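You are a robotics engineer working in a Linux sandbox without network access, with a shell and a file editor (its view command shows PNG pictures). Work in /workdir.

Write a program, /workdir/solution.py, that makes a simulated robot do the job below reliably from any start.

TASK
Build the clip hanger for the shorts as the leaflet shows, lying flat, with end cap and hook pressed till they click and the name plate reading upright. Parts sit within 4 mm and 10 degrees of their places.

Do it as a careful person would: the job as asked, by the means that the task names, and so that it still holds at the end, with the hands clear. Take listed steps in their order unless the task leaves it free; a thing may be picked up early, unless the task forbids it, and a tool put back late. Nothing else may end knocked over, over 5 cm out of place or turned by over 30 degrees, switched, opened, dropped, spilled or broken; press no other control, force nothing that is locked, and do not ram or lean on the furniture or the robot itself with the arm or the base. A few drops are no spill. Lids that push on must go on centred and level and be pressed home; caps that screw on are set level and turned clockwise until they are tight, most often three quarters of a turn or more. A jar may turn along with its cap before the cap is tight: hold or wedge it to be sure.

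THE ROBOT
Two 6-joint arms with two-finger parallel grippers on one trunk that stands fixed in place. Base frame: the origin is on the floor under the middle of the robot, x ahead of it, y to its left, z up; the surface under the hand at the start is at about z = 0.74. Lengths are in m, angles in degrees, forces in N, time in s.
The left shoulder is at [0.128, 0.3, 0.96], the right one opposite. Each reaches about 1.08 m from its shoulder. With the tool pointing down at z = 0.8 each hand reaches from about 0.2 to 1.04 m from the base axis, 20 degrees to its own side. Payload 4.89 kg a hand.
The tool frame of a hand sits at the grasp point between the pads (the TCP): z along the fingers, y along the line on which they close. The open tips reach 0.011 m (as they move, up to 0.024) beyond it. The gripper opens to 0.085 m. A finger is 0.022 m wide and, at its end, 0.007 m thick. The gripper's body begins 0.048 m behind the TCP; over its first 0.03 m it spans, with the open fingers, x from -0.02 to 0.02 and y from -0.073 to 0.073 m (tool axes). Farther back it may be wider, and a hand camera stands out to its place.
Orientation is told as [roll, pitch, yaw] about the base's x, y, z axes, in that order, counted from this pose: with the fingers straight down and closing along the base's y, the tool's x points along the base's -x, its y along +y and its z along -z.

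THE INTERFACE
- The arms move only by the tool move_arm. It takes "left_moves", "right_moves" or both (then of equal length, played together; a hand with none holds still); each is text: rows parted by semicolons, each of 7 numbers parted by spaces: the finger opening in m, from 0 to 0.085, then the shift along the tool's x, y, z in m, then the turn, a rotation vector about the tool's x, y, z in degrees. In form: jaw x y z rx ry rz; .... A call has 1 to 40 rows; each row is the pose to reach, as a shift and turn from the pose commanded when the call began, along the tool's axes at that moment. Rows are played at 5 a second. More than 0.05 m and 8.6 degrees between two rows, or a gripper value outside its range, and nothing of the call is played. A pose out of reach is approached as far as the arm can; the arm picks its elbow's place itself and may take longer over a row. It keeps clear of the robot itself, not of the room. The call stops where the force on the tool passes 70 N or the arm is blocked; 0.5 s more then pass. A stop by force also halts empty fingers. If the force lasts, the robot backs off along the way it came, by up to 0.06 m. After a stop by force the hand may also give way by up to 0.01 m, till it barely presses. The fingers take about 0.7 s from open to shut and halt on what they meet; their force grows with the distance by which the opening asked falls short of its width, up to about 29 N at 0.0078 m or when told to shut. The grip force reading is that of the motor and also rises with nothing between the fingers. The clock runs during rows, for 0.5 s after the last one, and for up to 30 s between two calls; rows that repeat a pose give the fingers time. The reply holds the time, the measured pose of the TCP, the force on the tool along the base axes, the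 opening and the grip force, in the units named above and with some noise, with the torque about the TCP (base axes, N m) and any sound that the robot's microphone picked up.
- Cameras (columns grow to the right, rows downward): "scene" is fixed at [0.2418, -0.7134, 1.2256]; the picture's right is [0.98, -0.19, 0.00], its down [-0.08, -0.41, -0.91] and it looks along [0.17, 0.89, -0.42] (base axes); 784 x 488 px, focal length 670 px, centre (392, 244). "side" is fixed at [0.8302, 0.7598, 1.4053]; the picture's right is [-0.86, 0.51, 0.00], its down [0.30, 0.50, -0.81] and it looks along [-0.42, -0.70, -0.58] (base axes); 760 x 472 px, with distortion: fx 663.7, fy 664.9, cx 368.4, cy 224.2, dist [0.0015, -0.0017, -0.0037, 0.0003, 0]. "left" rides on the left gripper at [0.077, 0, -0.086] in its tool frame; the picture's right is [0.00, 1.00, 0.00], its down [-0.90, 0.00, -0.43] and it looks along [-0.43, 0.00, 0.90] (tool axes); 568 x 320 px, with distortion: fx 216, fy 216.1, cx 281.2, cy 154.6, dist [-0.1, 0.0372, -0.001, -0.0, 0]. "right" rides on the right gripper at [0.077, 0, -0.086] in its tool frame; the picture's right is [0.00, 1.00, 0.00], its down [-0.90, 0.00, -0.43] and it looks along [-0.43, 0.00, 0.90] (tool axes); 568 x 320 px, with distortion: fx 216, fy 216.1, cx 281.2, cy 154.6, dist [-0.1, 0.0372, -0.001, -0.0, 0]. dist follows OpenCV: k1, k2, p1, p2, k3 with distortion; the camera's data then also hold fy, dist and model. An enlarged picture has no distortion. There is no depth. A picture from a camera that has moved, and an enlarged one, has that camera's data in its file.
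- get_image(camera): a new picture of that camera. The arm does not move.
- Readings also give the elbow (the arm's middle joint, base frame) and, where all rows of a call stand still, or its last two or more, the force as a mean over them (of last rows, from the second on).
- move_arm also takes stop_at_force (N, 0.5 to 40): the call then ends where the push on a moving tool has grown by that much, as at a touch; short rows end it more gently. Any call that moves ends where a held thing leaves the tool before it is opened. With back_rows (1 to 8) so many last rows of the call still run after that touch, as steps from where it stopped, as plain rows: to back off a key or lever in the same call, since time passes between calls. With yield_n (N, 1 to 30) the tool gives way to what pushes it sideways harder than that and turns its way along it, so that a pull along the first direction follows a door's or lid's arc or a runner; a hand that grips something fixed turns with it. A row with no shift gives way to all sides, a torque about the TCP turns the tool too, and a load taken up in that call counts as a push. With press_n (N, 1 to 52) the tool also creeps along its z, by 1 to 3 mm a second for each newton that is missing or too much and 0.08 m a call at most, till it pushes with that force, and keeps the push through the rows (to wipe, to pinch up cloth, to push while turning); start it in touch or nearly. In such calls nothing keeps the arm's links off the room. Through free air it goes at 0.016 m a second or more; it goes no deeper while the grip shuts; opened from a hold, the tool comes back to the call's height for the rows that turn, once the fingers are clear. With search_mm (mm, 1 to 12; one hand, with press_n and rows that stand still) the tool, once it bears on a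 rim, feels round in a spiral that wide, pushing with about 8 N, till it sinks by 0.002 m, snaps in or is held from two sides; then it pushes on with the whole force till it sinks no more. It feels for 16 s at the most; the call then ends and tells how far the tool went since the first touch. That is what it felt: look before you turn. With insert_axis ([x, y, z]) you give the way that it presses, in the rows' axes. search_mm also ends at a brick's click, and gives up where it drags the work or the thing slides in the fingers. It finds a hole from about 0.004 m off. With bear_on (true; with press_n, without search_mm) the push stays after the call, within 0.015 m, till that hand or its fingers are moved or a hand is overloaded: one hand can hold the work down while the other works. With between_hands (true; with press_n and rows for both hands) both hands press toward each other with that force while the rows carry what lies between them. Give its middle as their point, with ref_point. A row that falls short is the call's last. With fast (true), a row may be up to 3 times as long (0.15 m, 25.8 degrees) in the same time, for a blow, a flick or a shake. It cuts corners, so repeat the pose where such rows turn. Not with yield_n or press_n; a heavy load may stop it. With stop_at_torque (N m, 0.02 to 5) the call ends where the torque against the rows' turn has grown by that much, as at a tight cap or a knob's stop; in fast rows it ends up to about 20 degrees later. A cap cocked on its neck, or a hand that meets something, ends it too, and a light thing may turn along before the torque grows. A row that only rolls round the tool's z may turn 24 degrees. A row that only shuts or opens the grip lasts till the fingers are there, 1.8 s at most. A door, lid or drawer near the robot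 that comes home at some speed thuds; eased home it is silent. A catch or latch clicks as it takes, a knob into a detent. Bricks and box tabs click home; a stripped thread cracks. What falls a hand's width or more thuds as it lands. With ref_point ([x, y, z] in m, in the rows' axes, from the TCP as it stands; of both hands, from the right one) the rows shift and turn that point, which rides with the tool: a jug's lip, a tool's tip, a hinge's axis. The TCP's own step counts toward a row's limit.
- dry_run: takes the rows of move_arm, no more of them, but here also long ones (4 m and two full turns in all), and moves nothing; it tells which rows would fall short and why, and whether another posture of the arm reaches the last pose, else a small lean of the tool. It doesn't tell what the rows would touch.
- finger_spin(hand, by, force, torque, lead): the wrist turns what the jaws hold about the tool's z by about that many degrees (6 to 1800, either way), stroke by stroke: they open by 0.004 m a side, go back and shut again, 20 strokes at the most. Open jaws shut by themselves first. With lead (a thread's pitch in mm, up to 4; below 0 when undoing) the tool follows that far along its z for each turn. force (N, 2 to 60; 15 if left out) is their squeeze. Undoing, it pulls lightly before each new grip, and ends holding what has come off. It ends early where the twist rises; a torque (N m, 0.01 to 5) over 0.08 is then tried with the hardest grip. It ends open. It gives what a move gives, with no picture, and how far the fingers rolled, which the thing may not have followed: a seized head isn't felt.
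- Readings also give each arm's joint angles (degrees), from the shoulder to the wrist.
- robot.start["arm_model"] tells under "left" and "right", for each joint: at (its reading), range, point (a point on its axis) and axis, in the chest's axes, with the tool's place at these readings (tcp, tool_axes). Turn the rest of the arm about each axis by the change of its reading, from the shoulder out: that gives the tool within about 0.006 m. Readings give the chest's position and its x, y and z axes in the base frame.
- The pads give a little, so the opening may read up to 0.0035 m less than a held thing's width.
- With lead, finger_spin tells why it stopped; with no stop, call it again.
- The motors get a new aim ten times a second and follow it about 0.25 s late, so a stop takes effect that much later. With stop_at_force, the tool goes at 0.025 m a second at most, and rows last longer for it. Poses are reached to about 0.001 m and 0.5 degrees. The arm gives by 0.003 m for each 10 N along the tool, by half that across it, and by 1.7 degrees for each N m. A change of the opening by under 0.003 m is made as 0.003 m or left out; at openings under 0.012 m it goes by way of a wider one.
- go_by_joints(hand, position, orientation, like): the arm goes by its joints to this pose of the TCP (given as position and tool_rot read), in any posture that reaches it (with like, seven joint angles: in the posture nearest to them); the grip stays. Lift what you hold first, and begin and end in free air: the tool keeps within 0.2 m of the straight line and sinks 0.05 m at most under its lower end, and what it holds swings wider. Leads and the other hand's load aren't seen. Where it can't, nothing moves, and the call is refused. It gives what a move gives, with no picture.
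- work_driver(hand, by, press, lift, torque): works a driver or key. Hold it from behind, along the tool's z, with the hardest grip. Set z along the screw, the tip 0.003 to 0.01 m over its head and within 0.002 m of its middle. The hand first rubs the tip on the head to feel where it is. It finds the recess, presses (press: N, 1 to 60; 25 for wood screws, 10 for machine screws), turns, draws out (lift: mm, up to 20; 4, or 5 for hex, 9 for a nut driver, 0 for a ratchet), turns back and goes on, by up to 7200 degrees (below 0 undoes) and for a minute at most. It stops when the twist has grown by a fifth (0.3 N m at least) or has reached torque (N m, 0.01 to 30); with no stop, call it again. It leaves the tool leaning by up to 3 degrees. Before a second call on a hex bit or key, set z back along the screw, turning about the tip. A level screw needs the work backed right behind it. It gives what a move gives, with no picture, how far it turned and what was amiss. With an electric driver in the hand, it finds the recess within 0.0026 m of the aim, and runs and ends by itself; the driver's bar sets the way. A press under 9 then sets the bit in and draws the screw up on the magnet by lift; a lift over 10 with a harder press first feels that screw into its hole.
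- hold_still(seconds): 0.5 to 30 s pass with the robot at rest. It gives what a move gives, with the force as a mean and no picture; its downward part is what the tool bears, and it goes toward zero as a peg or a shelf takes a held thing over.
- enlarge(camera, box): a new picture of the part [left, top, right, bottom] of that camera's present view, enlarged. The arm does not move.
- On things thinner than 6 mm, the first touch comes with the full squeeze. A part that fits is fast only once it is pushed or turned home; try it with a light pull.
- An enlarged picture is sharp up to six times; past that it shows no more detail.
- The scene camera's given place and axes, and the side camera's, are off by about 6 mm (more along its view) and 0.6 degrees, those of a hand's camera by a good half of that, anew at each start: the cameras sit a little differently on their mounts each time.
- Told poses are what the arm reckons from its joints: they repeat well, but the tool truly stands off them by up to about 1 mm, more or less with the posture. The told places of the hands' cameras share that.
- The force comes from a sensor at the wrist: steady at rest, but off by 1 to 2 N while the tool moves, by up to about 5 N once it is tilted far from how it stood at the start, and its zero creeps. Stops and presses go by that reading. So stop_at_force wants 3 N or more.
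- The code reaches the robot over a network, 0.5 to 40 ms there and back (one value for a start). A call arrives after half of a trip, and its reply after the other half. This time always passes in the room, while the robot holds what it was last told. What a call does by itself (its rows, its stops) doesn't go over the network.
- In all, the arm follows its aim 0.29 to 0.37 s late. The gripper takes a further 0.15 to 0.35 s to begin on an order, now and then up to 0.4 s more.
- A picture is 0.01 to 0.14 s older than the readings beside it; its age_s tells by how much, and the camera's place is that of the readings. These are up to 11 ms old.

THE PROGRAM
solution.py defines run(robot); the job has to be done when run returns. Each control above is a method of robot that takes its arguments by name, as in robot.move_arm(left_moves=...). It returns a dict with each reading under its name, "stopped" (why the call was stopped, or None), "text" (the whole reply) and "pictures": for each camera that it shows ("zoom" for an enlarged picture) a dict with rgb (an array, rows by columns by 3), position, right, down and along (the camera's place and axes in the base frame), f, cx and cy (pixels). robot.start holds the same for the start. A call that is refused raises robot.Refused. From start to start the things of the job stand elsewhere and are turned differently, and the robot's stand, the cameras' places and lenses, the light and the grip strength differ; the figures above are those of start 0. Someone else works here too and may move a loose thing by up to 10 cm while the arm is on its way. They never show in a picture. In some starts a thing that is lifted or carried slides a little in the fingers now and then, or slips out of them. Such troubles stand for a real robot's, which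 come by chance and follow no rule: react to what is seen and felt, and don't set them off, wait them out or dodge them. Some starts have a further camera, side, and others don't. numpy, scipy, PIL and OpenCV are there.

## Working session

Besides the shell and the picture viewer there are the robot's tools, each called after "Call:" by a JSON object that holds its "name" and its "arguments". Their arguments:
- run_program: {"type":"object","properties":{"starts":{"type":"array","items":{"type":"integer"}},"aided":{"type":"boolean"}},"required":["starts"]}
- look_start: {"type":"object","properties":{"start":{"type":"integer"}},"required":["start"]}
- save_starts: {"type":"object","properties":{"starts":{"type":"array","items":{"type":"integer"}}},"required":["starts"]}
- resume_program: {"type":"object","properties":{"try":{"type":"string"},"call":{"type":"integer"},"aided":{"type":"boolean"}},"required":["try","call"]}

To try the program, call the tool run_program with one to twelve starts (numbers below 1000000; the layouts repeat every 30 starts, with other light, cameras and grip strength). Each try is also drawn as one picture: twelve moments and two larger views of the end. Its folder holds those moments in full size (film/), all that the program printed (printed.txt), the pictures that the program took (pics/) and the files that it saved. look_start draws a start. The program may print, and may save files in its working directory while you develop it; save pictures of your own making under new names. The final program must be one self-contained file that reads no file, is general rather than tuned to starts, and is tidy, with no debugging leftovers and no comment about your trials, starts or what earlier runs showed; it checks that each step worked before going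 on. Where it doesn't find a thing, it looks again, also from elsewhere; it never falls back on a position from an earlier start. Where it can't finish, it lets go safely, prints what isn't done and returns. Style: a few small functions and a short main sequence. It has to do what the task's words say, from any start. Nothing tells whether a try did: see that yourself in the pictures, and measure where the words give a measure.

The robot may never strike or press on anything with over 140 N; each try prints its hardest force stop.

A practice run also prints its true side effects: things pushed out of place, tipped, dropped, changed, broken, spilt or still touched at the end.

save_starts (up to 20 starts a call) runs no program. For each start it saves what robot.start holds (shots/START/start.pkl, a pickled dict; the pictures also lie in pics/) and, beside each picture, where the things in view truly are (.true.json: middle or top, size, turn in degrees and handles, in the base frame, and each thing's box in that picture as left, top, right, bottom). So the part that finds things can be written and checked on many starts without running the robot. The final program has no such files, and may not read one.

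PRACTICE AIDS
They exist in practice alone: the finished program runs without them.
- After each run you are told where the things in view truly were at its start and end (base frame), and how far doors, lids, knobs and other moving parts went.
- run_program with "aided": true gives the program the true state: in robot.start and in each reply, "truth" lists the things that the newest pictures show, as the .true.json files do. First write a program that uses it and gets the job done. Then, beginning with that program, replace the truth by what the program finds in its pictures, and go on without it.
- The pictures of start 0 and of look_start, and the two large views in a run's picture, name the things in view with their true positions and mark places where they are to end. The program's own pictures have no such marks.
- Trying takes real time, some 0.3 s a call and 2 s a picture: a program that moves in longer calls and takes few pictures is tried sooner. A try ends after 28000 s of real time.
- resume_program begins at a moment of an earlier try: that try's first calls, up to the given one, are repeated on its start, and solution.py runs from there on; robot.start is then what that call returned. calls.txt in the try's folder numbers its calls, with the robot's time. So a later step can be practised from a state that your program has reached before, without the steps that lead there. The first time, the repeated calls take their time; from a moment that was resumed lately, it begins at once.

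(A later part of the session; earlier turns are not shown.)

```bash
cd /workdir && grep -n -v "^   survey" runs/053_start390/debug.txt | cut -c1-230 | sed -n 40,175p
```

```text
58:      t298 right [373.1 -43.1 756.   -0.   -0.   -0. ] err [ 0.88 -0.67 29.    0.12 -0.1   0.  ] F [ 0.  -0.3  0. ] T [0.03 0.   0.02] w 22.1  stopped in row 2 (right hand): the force on the tool changed by as muc
59:      t302 right [372.3 -43.1 756.   -0.   -0.   -0. ] err [-0.32  0.13 27.8   0.12 -0.1   0.  ] F [ 0.2 -0.6  0.1] T [0.01 0.01 0.02] w 22.1  stopped in row 3 (right hand): the force on the tool changed by as muc
60:      t305 right [373.1 -43.9 756.   -0.   -0.   -0. ] err [ 0.08  0.13 26.2  -0.38 -0.1   0.  ] F [0.5 0.  0. ] T [-0.04  0.07  0.01] w 22.1  stopped in row 3 (right hand): the force on the tool changed by as muc
61:      t308 right [373.1 -42.3 756.   -0.   -0.   -0. ] err [ 0.4  -0.44 23.8   0.12  0.1  -0.4 ] F [ 0.1 -0.7 -0.2] T [0.08 0.02 0.02] w 22.1  stopped in row 3 (right hand): the force on the tool changed by as muc
62:      t312 right [373.9 -43.1 756.   -0.   -0.   -0. ] err [-0.53  0.31 23.    0.12  0.4   0.2 ] F [ 0.3 -0.2  0.1] T [0.   0.03 0.01] w 22.1  stopped in row 3 (right hand): the force on the tool changed by as muc
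63:      t315 right [372.3 -43.9 756.   -0.   -0.   -0. ] err [ 0.28  0.03 21.9   0.12 -0.1   0.  ] F [ 0.5 -0.1  0.1] T [0.01 0.1  0.03] w 22.1  stopped in row 3 (right hand): the force on the tool changed by as muc
64:      t318 right [372.3 -42.3 756.   -0.   -0.   -0. ] err [-0.42 -0.07 21.7  -0.38 -0.1   0.  ] F [0.1 0.  0.4] T [0.02 0.05 0.02] w 22.1  stopped in row 3 (right hand): the force on the tool changed by as muc
65:      t321 right [373.9 -43.9 756.   -0.   -0.   -0. ] err [-0.32 -0.43 20.8   0.12 -0.1   0.1 ] F [ 0.3 -0.5 -0.3] T [0.07 0.05 0.05] w 22.1  stopped in row 3 (right hand): the force on the tool changed by as muc
66:      t324 right [373.9 -42.3 756.   -0.   -0.   -0. ] err [ 0.48 -0.17 19.7   0.12 -0.1   0.  ] F [ 0.4 -0.4  0.1] T [0.05 0.04 0.04] w 22.1  stopped in row 3 (right hand): the force on the tool changed by as muc
67:      t328 right [371.5 -43.1 756.   -0.   -0.   -0. ] err [ 0.58  0.53 19.2   0.12 -0.1   0.  ] F [ 0.3 -0.3  0.1] T [0.05 0.03 0.01] w 22.1  stopped in row 3 (right hand): the force on the tool changed by as muc
68:      t331 right [373.1 -44.7 756.   -0.   -0.   -0. ] err [-0.33 -0.59 19.2  -0.38  0.4   0.2 ] F [ 0.  -0.4  0.5] T [0.1  0.04 0.03] w 22.1  stopped in row 3 (right hand): the force on the tool changed by as muc
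69:      t334 right [373.1 -41.5 756.   -0.   -0.   -0. ] err [ 0.48  0.33 18.2   0.02 -0.1   0.  ] F [ 0.1 -0.2 -0.3] T [0.04 0.02 0.03] w 22.1  stopped in row 3 (right hand): the force on the tool changed by as muc
70:      t337 right [374.7 -43.1 756.   -0.   -0.   -0. ] err [ 0.18  0.43 16.5   0.02 -0.1   0.  ] F [ 0.3 -0.6 -0.1] T [0.09 0.05 0.02] w 22.1  stopped in row 3 (right hand): the force on the tool changed by as muc
71:      t341 right [371.5 -43.9 756.   -0.   -0.   -0. ] err [-0.42 -1.37 15.4   0.02 -0.1   0.  ] F [ 0.3 -0.1 -0.2] T [0.02 0.08 0.02] w 22.1  stopped in row 3 (right hand): the force on the tool changed by as muc
72:      t344 right [371.5 -42.3 756.   -0.   -0.   -0. ] err [-0.02  0.83 14.    0.02 -0.1   0.  ] F [-0.2 -0.4 -0.6] T [ 0.04 -0.02  0.03] w 22.1  stopped in row 3 (right hand): the force on the tool changed by as muc
73:      t347 right [372.3 -44.7 756.   -0.   -0.   -0. ] err [ 1.12  0.2  13.3   0.02  0.3  -0.3 ] F [ 0.  -0.3 -0.6] T [ 0.04 -0.01  0.02] w 22.1  stopped in row 3 (right hand): the force on the tool changed by as muc
74:      t350 right [372.3 -41.5 756.   -0.   -0.   -0. ] err [-0.74 -0.39  9.    0.02  0.2   0.2 ] F [ 0.2 -0.2  0.1] T [0.01 0.03 0.01] w 22.1  stopped in row 4 (right hand): the force on the tool changed by as muc
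75:      t354 right [373.9 -44.7 756.   -0.   -0.   -0. ] err [-0.13  0.23  7.5   0.02 -0.3   0.  ] F [ 0.3 -0.5 -0.2] T [0.07 0.05 0.02] w 22.1  stopped in row 3 (right hand): the force on the tool changed by as muc
76:      t357 right [373.9 -41.5 756.   -0.   -0.   -0. ] err [-0.19 -0.5   7.3   0.02  0.3  -0.3 ] F [ 0.3 -0.4 -0.1] T [0.04 0.04 0.04] w 22.1  stopped in row 3 (right hand): the force on the tool changed by as muc
77:      t360 right [374.7 -43.9 756.   -0.   -0.   -0. ] err [ 0.47  0.13  6.2   0.02 -0.3   0.  ] F [ 0.  -0.2 -0.3] T [0.02 0.01 0.02] w 22.1  stopped in row 3 (right hand): the force on the tool changed by as muc
78:      t363 right [374.7 -42.3 756.   -0.   -0.   -0. ] err [0.14 0.31 6.2  0.02 0.   0.2 ] F [ 0.2 -0.2  0.5] T [ 0.   -0.04  0.03] w 22.1  stopped in row 3 (right hand): the force on the tool changed by as muc
79:Looking again: the part does not go in
80:      t371 right [ 512.  -234.8  757.3   90.     0.     0. ] err [-0.64  0.13  3.72 -0.14 -0.   -0.  ] F [ 0.3 -0.7 -0.4] T [0.09 0.03 0.05] w 22.1  stopped in row 7 (right hand): the force on the tool changed by as muc
81:survey  t=378/191
91:  find frame (right) pic 42 sc 0.85 ag 1.00 [438.8 119.4 754.4 -11.1  -0.    0. ] 0.98 | true [439. 119. 754.] yaw -101.0 tilt 90 z [746. 762.] | seat err 
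92:      t421 right [467.3 113.8 749.4  78.9  -0.   -0. ] err [-0.48  0.13 -0.31  0.12  0.3   0.  ] F [ 0.1 -0.6  0.2] T [0.09 0.02 0.02] w 52.0  
93:      t423 right [467.3 113.8 749.4  78.9  -0.   -0. ] err [-0.23 -0.06 -0.21  0.12 -0.2   0.  ] F [-0.3 -0.4  0.2] T [ 0.04 -0.01  0.01] w 42.1  
94:Looking again: the frame had been pushed askew
95:survey  t=432/389
105:  find frame (right) pic 49 sc 0.89 ag 1.00 [441.3  79.9 754.4  -0.1  -0.   -0. ] 0.96 | true [442.  80. 754.] yaw -90.0 tilt 90 z [746. 762.] | seat err 
106:set_in sleeve t=472/444
107:  find frame (right) pic 50 sc 0.89 ag 1.00 [441.2  79.8 754.4  -0.1  -0.   -0. ] 0.97 | true [442.  80. 754.] yaw -90.0 tilt 90 z [746. 762.] | seat err 
108:  find sleeve (right) pic 51 sc 0.93 ag 1.00 [396.1 103.4 754.4  86.5   0.   -0. ] 0.99 | true [396. 103. 754.] yaw 177.0 tilt 90 z [746. 762.] | seat err 
109:      t483 right [396.1 103.4 749.4  86.5   0.   -0. ] err [-0.58 -0.09  0.09 -0.2  -0.1  -0.2 ] F [ 0.3 -0.1  0.3] T [0.   0.05 0.05] w 26.0  
110:      t485 right [396.1 103.4 749.4  86.5   0.   -0. ] err [ 0.45 -0.53 -0.11 -0.2  -0.1  -0.2 ] F [ 0.4 -0.2 -0.1] T [0.07 0.02 0.04] w 15.1  
111:      t491 right [401.2  80.3 756.3  89.9   0.   -0. ] err [ 0.45 -0.05 -0.    0.01 -0.1  -0.1 ] F [ 0.  -0.2  0.1] T [0.01 0.   0.04] w 15.1  
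112:      t492 right [401.2  80.3 748.8  89.9   0.   -0. ] err [ 0.25 -0.15  0.8   0.01 -0.1  -0.1 ] F [ 0.  -0.3  0.1] T [0.03 0.01 0.03] w 15.1  stopped in row 4 (right hand): the force on the tool changed by as muc
113:  find sleeve (right) pic 52 sc 0.95 ag 1.00 [401.3  80.1 754.4  89.9   0.   -0. ] 1.00 | true [401.  80. 754.] yaw 179.0 tilt 90 z [746. 762.] | seat err [ 0.3 -0.1  0. ]
114:set_in right clip t=498/444
115:  find frame (right) pic 53 sc 0.86 ag 1.00 [441.2  80.  754.4  -0.1  -0.   -0. ] 0.95 | true [442.  80. 754.] yaw -90.0 tilt 90 z [746. 762.] | seat err 
116:  find right clip (right) pic 54 sc 0.97 ag 0.81 [ 511.8 -217.8  754.4   89.9   -0.     0. ] 0.97 | true [ 512. -218.  754.] yaw 0.0 tilt 0 z [746. 762.] | seat err 
117:      t511 right [ 511.8 -234.8  749.4   89.9   -0.     0. ] err [ 0.11 -0.49  0.49 -0.08  0.3  -0.1 ] F [0.1 0.  0.4] T [0.   0.   0.04] w 32.0  
118:      t513 right [ 511.8 -234.8  749.4   89.9   -0.     0. ] err [ 0.21 -0.7  -0.5  -0.08 -0.4   0.1 ] F [0.3 0.  0.5] T [0.   0.02 0.03] w 22.1  
119:      t520 right [374.2 -42.9 755.9  -0.1  -0.   -0. ] err [-0.96 -0.75 29.6   0.   -0.1  -0.3 ] F [ 0.3 -0.5 -0.2] T [0.05 0.03 0.01] w 22.1  stopped in row 2 (right hand): the force on the tool changed by as muc
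120:      t523 right [373.4 -42.9 755.9  -0.1  -0.   -0. ] err [ 0.41  0.5  28.9   0.    0.2   0.3 ] F [0.4 0.  0.4] T [-0.04  0.04  0.04] w 22.1  stopped in row 3 (right hand): the force on the tool changed by as muc
121:      t526 right [374.2 -43.7 755.9  -0.1  -0.   -0. ] err [ 0.22 -0.08 27.8   0.   -0.3   0.1 ] F [-0.3 -0.2 -0.3] T [-0.01 -0.03  0.02] w 22.1  stopped in row 3 (right hand): the force on the tool changed by as muc
122:      t530 right [374.2 -42.1 755.9  -0.1  -0.   -0. ] err [-0.36 -0.25 25.8   0.   -0.1  -0.3 ] F [-0.1 -0.5 -0.1] T [ 0.06 -0.04  0.03] w 22.1  stopped in row 3 (right hand): the force on the tool changed by as muc
123:      t533 right [375.  -42.9 755.9  -0.1  -0.   -0. ] err [-0.59  0.1  23.8   0.    0.2   0.3 ] F [-0.2 -0.2 -0.1] T [-0.01 -0.03  0.  ] w 22.1  stopped in row 3 (right hand): the force on the tool changed by as muc
124:      t536 right [373.4 -43.7 755.9  -0.1  -0.   -0. ] err [-0.1  -0.11 22.3   0.    0.   -0.2 ] F [-0.2 -0.5 -0.5] T [ 0.05 -0.04  0.03] w 22.1  stopped in row 3 (right hand): the force on the tool changed by as muc
125:      t539 right [373.4 -42.1 755.9  -0.1  -0.   -0. ] err [-0.76 -0.41 21.4   0.   -0.1  -0.2 ] F [-0.2 -0.3  0.4] T [0.07 0.02 0.03] w 22.1  stopped in row 3 (right hand): the force on the tool changed by as muc
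126:      t542 right [375.  -43.7 755.9  -0.1  -0.   -0. ] err [ 0.51  0.19 21.1   0.    0.2   0.5 ] F [-0.1 -0.2  0. ] T [ 0.   -0.01  0.01] w 22.1  stopped in row 3 (right hand): the force on the tool changed by as muc
127:      t546 right [375.  -42.1 755.9  -0.1  -0.   -0. ] err [-0.21 -0.11 19.6   0.    0.   -0.2 ] F [ 0.2 -0.3 -0.2] T [0.03 0.04 0.02] w 22.1  stopped in row 3 (right hand): the force on the tool changed by as muc
128:      t549 right [372.6 -42.9 755.9  -0.1  -0.   -0. ] err [-0.6  -0.51 18.9   0.    0.   -0.2 ] F [-0.2 -0.4 -0.1] T [ 0.05 -0.04  0.03] w 22.1  stopped in row 3 (right hand): the force on the tool changed by as muc
129:      t552 right [374.2 -44.5 755.9  -0.1  -0.   -0. ] err [-0.1   0.12 18.6  -0.1   0.    0.1 ] F [-0.2 -0.4 -0.2] T [ 0.03 -0.03  0.01] w 22.1  stopped in row 3 (right hand): the force on the tool changed by as muc
130:      t556 right [374.2 -41.3 755.9  -0.1  -0.   -0. ] err [ 0.49  0.32 17.2  -0.1   0.    0.1 ] F [-0.2 -0.4  0. ] T [ 0.04 -0.03  0.02] w 22.1  stopped in row 3 (right hand): the force on the tool changed by as muc
131:      t559 right [375.8 -42.9 755.9  -0.1  -0.   -0. ] err [-1.21  0.22 16.1  -0.1   0.    0.1 ] F [-0.1 -0.4 -0.1] T [ 0.04 -0.01  0.  ] w 22.1  stopped in row 3 (right hand): the force on the tool changed by as muc
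132:      t562 right [372.6 -43.7 755.9  -0.1  -0.   -0. ] err [ 0.2  -0.28 14.7   0.4   0.    0.1 ] F [-0.2 -0.5 -0.2] T [ 0.05 -0.04  0.01] w 22.1  stopped in row 3 (right hand): the force on the tool changed by as muc
133:      t565 right [372.6 -42.1 755.9  -0.1  -0.   -0. ] err [ 0.21  0.45 13.   -0.1   0.2  -0.3 ] F [ 0.2 -0.5 -0.6] T [0.05 0.01 0.04] w 22.1  stopped in row 3 (right hand): the force on the tool changed by as muc
134:      t568 right [373.4 -44.5 755.9  -0.1  -0.   -0. ] err [-0.24 -0.78 11.    0.    0.1   0.1 ] F [-0.3 -0.4 -0.1] T [ 0.04 -0.03  0.03] w 22.1  stopped in row 3 (right hand): the force on the tool changed by as muc
135:      t572 right [373.4 -41.3 755.9  -0.1  -0.   -0. ] err [ 0.26  0.53  9.   -0.1  -0.4  -0.1 ] F [-0.2 -0.6 -0.2] T [ 0.07 -0.03  0.03] w 22.1  stopped in row 3 (right hand): the force on the tool changed by as muc
136:      t575 right [375.  -44.5 755.9  -0.1  -0.   -0. ] err [-0.14  0.02  7.5  -0.1   0.1   0.1 ] F [-0.1 -0.4 -0.5] T [0.05 0.   0.02] w 22.1  stopped in row 3 (right hand): the force on the tool changed by as muc
137:      t578 right [375.  -41.3 755.9  -0.1  -0.   -0. ] err [ 0.49  0.22  6.2  -0.1   0.    0.1 ] F [ 0.1 -0.7  0.3] T [ 0.07 -0.04  0.03] w 22.1  stopped in row 4 (right hand): the force on the tool changed by as muc
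138:      t582 right [375.8 -43.7 755.9  -0.1  -0.   -0. ] err [ 0.35  0.12  5.6  -0.1   0.1   0.1 ] F [-0.6 -0.3  0. ] T [ 0.02 -0.1   0.03] w 22.1  stopped in row 3 (right hand): the force on the tool changed by as muc
139:      t585 right [375.8 -42.1 755.9  -0.1  -0.   -0. ] err [-0.21  0.02  5.8  -0.1   0.    0.1 ] F [-0.3 -0.8  1.2] T [ 0.03 -0.06  0.01] w 22.1  stopped in row 3 (right hand): the force on the tool changed by as muc
140:Looking again: the part does not go in
141:      t593 right [ 512.  -234.8  757.3   89.9   -0.1    0. ] err [ 0.11  0.11  3.65  0.15 -0.18  0.07] F [-0.1 -0.4  0.3] T [ 0.05 -0.06  0.02] w 22.1  stopped in row 7 (right hand): the force on the tool changed by as muc
142:survey  t=599/444
153:  find frame (right) pic 61 sc 0.86 ag 1.00 [440.8 119.7 754.4 -10.9  -0.    0. ] 0.97 | true [441. 120. 754.] yaw -101.0 tilt 90 z [746. 762.] | seat err 
154:      t644 right [469.2 114.2 749.4  79.1  -0.   -0. ] err [-0.36  0.34 -0.01  0.12  0.2   0.1 ] F [ 0.  -0.8  0.3] T [ 0.09 -0.01  0.03] w 52.0  
155:      t647 right [469.2 114.2 749.4  79.1  -0.   -0. ] err [-0.12  0.06  0.29  0.22 -0.3  -0.1 ] F [-0.2 -0.5  0.1] T [ 0.06 -0.04  0.01] w 42.1  
156:Looking again: the frame had been pushed askew
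157:survey  t=656/610
167:  find frame (right) pic 68 sc 0.90 ag 1.00 [441.6  80.1 754.4  -0.3  -0.    0. ] 0.96 | true [442.  80. 754.] yaw -90.0 tilt 90 z [746. 762.] | seat err 
168:set_in sleeve t=694/668
169:  find frame (right) pic 69 sc 0.89 ag 1.00 [441.7  80.3 754.4  -0.3  -0.   -0. ] 0.96 | true [442.  80. 754.] yaw -90.0 tilt 90 z [746. 762.] | seat err 
170:  find sleeve (right) pic 70 sc 0.93 ag 1.00 [398.9 103.3 754.4  86.5   0.    0. ] 0.99 | true [399. 103. 754.] yaw 177.0 tilt 90 z [746. 762.] | seat err 
171:      t705 right [398.9 103.3 749.4  86.5   0.    0. ] err [ 0.7  -0.34 -0.51 -0.27 -0.   -0.  ] F [-0.3 -0.4  0.8] T [ 0.04 -0.04  0.05] w 26.5  
172:      t707 right [398.9 103.3 749.4  86.5   0.    0. ] err [-0.2  -0.3  -0.51 -0.27 -0.   -0.  ] F [ 0.  -0.4  0.6] T [0.05 0.   0.03] w 15.1  
173:      t713 right [401.7  80.3 755.9  89.7   0.   -0. ] err [ 0.38  0.27 -0.3   0.12 -0.    0.  ] F [ 0.2 -0.9  0. ] T [0.11 0.02 0.04] w 15.1  
174:      t715 right [401.7  80.3 748.4  89.7   0.   -0. ] err [ 0.39  0.07  0.8   0.12 -0.    0.  ] F [ 0.1 -0.3  0.3] T [0.05 0.02 0.03] w 15.1  stopped in row 4 (right hand): the force on the tool changed by as muc
175:  find sleeve (right) pic 71 sc 0.94 ag 1.00 [401.4  80.3 754.4  89.9   0.   -0. ] 1.00 | true [402.  80. 754.] yaw 178.0 tilt 90 z [746. 762.] | seat err [-0.2  0.2  0.2]
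176:set_in right clip t=721/668
177:  find frame (right) pic 72 sc 0.86 ag 1.00 [441.3  80.1 754.4  -0.3  -0.   -0. ] 0.96 | true [442.  80. 754.] yaw -90.0 tilt 90 z [746. 762.] | seat err 
178:  find right clip (right) pic 73 sc 0.98 ag 0.84 [ 512.1 -214.3  754.4   89.9    0.     0. ] 0.97 | true [ 512. -214.  754.] yaw 0.0 tilt 0 z [746. 762.] | seat err 
179:      t734 right [ 512.1 -231.3  749.4   89.9    0.     0. ] err [-0.14 -0.13 -0.31  0.08 -0.   -0.2 ] F [-0.1 -0.6  0.3] T [ 0.07 -0.02  0.04] w 32.5  
180:      t735 right [ 512.1 -231.3  749.4   89.9    0.     0. ] err [-0.14 -0.13 -0.31  0.08 -0.   -0.2 ] F [-0.2 -0.7  0.3] T [ 0.07 -0.04  0.05] w 22.1  
181:      t744 right [373.5 -42.6 756.1  -0.3  -0.   -0. ] err [-0.13  0.11  0.   -0.1   0.2  -0.1 ] F [-0.1 -0.5  0.2] T [ 0.06 -0.02  0.02] w 22.1  
182:      t745 right [373.5 -42.6 748.6  -0.3  -0.   -0. ] err [ 0.01  0.41  3.7  -0.1   0.1  -0.1 ] F [-0.1 -0.6  1.5] T [ 0.1  -0.07  0.05] w 22.1  stopped in row 4 (right hand): the force on the tool changed by as muc
183:  find right clip (right) pic 74 sc 0.97 ag 0.79 [390.3 -42.2 754.4  -0.5  -0.    0. ] 0.97 | true [390. -42. 754.] yaw -90.0 tilt 0 z [746. 762.] | seat err [-0.4  0.4 -0.2]
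184:set_in left clip t=749/668
185:  find frame (left) pic 75 sc 0.92 ag 1.00 [441.7  80.6 753.   -0.2  -0.   -0. ] 0.88 | true [442.  80. 754.] yaw -90.0 tilt 90 z [746. 762.] | seat err 
186:  find left clip (left) pic 76 sc 0.97 ag 0.75 [248.2 335.6 753.  -78.3  -0.    0. ] 0.97 | true [248. 335. 754.] yaw -168.0 tilt 0 z [746. 762.] | seat err 
187:lay_aside left clip t=754/761
188:  find left clip (left) pic 77 sc 0.98 ag 0.75 [248.3 335.3 753.  -78.2  -0.    0. ] 0.97 | true [248. 335. 754.] yaw -168.0 tilt 0 z [746. 762.] | seat err 
189:      t772 left [248.3 335.3 753.  -78.2  35.    0. ] err [ 0.37 -0.27  0.41  0.03 -0.3  -0.12] F [ 0.   0.  -1.5] T [0.14 0.01 0.02] w 31.7  
190:      t774 left [248.3 335.3 753.  -78.2  35.    0. ] err [-0.18  0.21 -0.34  0.2   0.1   0.16] F [ 0.3  0.3 -1.4] T [0.07 0.05 0.04] w 22.1  
191:      t782 left [512.  242.3 752.4 -90.   35.    0. ] err [-0.35  0.53  0.36  0.08  0.1  -0.06] F [ 0.4  0.2 -1.3] T [0.14 0.02 0.05] w 22.1  stopped in row 15 (left hand): the force on the tool changed by as muc
192:  find left clip (left) pic 78 sc 0.97 ag 0.74 [512.3 243.  753.  -89.9  -0.    0. ] 0.97 | true [512. 243. 754.] yaw 180.0 tilt 0 z [746. 762.] | seat err 
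193:      t796 left [512.2 260.  748.  -89.9  -0.    0. ] err [ 0.31  0.13 -0.25  0.15  0.1  -0.1 ] F [-0.1  0.4  0.3] T [-0.04 -0.02  0.  ] w 32.0  
194:      t797 left [512.2 260.  748.  -89.9  -0.    0. ] err [ 0.31  0.13 -0.25  0.15  0.1  -0.1 ] F [ 0.3  0.3 -0.1] T [-0.03  0.03  0.01] w 22.1  
195:      t806 left [375.4 203.8 754.8  -0.2  -0.   -0. ] err [-0.01  0.23 -0.4   0.   -0.1  -0.1 ] F [-0.5 -1.1 -0.7] T [ 0.17 -0.07  0.  ] w 22.1  
196:      t807 left [375.4 203.8 747.3  -0.2  -0.   -0. ] err [-0.2  -0.47 -0.2   0.   -0.1  -0.1 ] F [-0.3 -0.3  0. ] T [ 0.05 -0.03  0.  ] w 22.1  
197:  find left clip (left) pic 79 sc 0.97 ag 0.73 [392.8 203.3 753.   -0.4  -0.    0. ] 0.89 | true [392. 203. 754.] yaw -90.0 tilt 0 z [746. 762.] | seat err [ 0.7 -0.4 -0.2]
198:lay_aside cube t=754/812
199:  find cube (right) pic 80 sc 0.93 ag 1.00 [ 409.8 -160.   754.4   89.9   -0.     0. ] 1.00 | true [ 410. -160.  754.] yaw -90.0 tilt 90 z [746. 762.] | seat err 
200:      t830 right [ 414.4 -160.   749.4   -0.1    0.     0. ] err [ 0.23  0.39  0.59 -0.25 -0.   -0.1 ] F [-0.3 -0.3  0.3] T [ 0.04 -0.04  0.04] w 26.5  
201:      t831 right [ 414.4 -160.   749.4   -0.1    0.     0. ] err [ 0.33  0.39  0.59 -0.25 -0.   -0.1 ] F [-0.2 -0.3  0.4] T [ 0.03 -0.03  0.03] w 16.1  
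202:      t838 right [ 486.8 -158.   749.5    0.     0.     0. ] err [-0.44  0.07  0.3   0.2   0.   -0.1 ] F [ 0.2 -0.8  0.1] T [0.09 0.04 0.03] w 16.1  stopped in row 15 (right hand): the force on the tool changed by as mu
203:thread rod t=840/816
204:  find frame (right) pic 82 sc 0.97 ag 1.00 [441.5  80.4 754.4  -0.3  -0.   -0. ] 0.94 | true [442.  80. 754.] yaw -90.0 tilt 90 z [746. 762.] | seat err 
205:  find sleeve (right) pic 83 sc 0.87 ag 1.00 [401.4  81.3 754.4  89.9  -0.   -0. ] 0.94 | true [402.  80. 754.] yaw 177.0 tilt 90 z [746. 762.] | seat err [0.7 0.1 0.1]
206:  find right clip (right) pic 84 sc 0.97 ag 0.78 [390.3 -42.2 754.4  -0.4  -0.   -0. ] 0.97 | true [390. -42. 754.] yaw -90.0 tilt 0 z [746. 762.] | seat err [-0.6  0.2 -0.1]
207:  find left clip (right) pic 85 sc 0.97 ag 0.80 [392.2 203.2 754.4  -0.2  -0.    0. ] 0.97 | true [392. 203. 754.] yaw -90.0 tilt 0 z [746. 762.] | seat err [ 0.2 -0.4  0. ]
208:  find rod (right) pic 86 sc 0.97 ag 0.82 [262.2  60.5 759.4  90.    0.   -0. ] 0.89 [262.2  60.3 758.8  90.    0.1   0.1] 0.89 | true [262.  61. 759.] yaw -180.0 tilt 90 z [752. 766.] | seat err 
209:      t863 right [262.2  13.5 753.9  90.    0.   -0. ] err [ 0.21  0.35 -0.31 -0.11  0.3  -0.1 ] F [-0.1 -0.3  0.2] T [ 0.01 -0.02  0.05] w 22.4  
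210:      t865 right [262.2  13.5 753.9  90.    0.   -0. ] err [ 0.4   0.48 -0.3  -0.11 -0.4   0.2 ] F [-0.4 -0.8  0.3] T [ 0.06 -0.07  0.05] w 5.7  
211:      t873 left [422.2 224.5 785.   -0.3  -0.   -0. ] err [-1.4   0.2  -0.25  0.06  0.1   0.2 ] F [ 0.2 -0.4 -0.1] T [0.07 0.04 0.  ] w 0.0  
212:      t875 left [422.2 224.5 765.4  -0.3  -0.   -0. ] err [-0.4  -0.09 -0.11  0.06  0.1   0.2 ] F [ 0.  -0.5  0. ] T [0.11 0.01 0.01] w 0.0  
213:      t877 left [422.  224.4 765.4  -0.2   0.    0.1] err [-0.47 -0.17 -3.77  0.04  0.07  0.14] F [-1.9  0.7 11.5] T [0.05 0.1  0.01] w 0.0  
214:      t880 right [ 399.8 -294.5  748.6   89.7    0.    -0. ] err [ 0.42  0.38 -0.3  -0.24 -0.    0.  ] F [-0.5 -0.6 -0.7] T [ 0.06 -0.11  0.05] w 5.7  
215:      t891 right [400.7 -90.5 749.8  89.7   0.   -0. ] err [-0.61 -0.29 -0.   -0.24  0.1   0.  ] F [ 0.3 -1.5 -2.6] T [ 0.08 -0.05  0.01] w 5.7  
216:      t898 right [ 400.2 -207.4  748.9   89.7    0.    -0. ] err [-0.37  0.72 -0.01 -0.14 -0.    0.1 ] F [-0.1 -0.5  0.4] T [ 0.08 -0.03  0.05] w 23.9  
217:      t900 right [ 400.2 -207.4  748.9   89.7    0.    -0. ] err [ 0.23 -0.68  0.29 -0.14 -0.    0.1 ] F [-0.1 -0.6  0.1] T [ 0.09 -0.04  0.06] w 14.0  
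218:      t907 right [400.7 -90.4 750.1  89.7   0.   -0. ] err [-0.15  0.25 -0.11 -0.14  0.2   0.1 ] F [ 0.  -1.  -1.2] T [ 0.05 -0.01  0.01] w 14.0  
219:      t909 right [400.7 -84.4 750.1  89.7   0.   -0. ] err [-1.16  0.48 -0.61 -0.14  0.2   0.1 ] F [ 0.1 -1.   0.1] T [ 0.09 -0.03  0.02] w 14.0  stopped in row 5 (right hand): the force on the tool changed by as muc
220:  shortfall pic 88 1 true -0.93435035004146
221:press_cap end cap t=916/913
222:  find frame (left) pic 89 sc 0.94 ag 1.00 [441.9  80.3 753.   -0.3  -0.   -0. ] 0.87 | true [442.  80. 754.] yaw -90.0 tilt 90 z [746. 762.] | seat err 
223:  find end cap (left) pic 90 sc 0.93 ag 0.64 [322.6 329.5 751.8  90.   -0.   -0. ] 0.84 | true [322. 329. 753.] yaw 90.0 tilt 90 z [746. 759.] | seat err 
224:      t932 left [322.6 333.5 747.   90.   -0.   -0. ] err [ 0.31 -0.52  0.05 -0.19  0.   -0.2 ] F [ 0.  -0.8 -0.8] T [0.13 0.01 0.  ] w 25.2  
225:      t933 left [322.6 333.5 747.   90.   -0.   -0. ] err [ 0.4  -0.41 -0.05 -0.19 -0.2   0.3 ] F [-0.1 -0.3 -0.2] T [ 0.06 -0.02  0.  ] w 15.6  
226:      t940 right [ 401.  -112.5  786.4   89.7    0.    -0. ] err [-0.41  0.33 -0.31  0.06  0.2   0.  ] F [-0.1 -1.  -0.3] T [ 0.12 -0.02  0.02] w 0.0  
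227:      t943 right [ 401.  -112.5  747.5   89.7    0.    -0. ] err [-0.05 -0.26 -0.95  0.06  0.3   0.  ] F [-0.4 -0.8  0.3] T [ 0.1  -0.07  0.03] w 0.0  
228:      t945 right [ 401.1 -102.5  747.5   89.7    0.    -0. ] err [-0.55  0.28 -0.15  0.06  0.3   0.  ] F [-0.4 -0.9 -0.3] T [ 0.14 -0.07  0.02] w 0.0  
229:      t948 left [402.7 264.4 748.2  89.7   0.   -0. ] err [-0.1   0.46 -0.1   0.06  0.2   0.1 ] F [ 0.4 -0.7 -0.4] T [0.12 0.05 0.01] w 15.6  
230:      t951 left [402.7 252.4 748.2  89.7   0.   -0. ] err [ 0.   -0.39 -0.1   0.06  0.2   0.1 ] F [ 0.3  0.  -1.1] T [ 0.14  0.04 -0.01] w 15.6  
```

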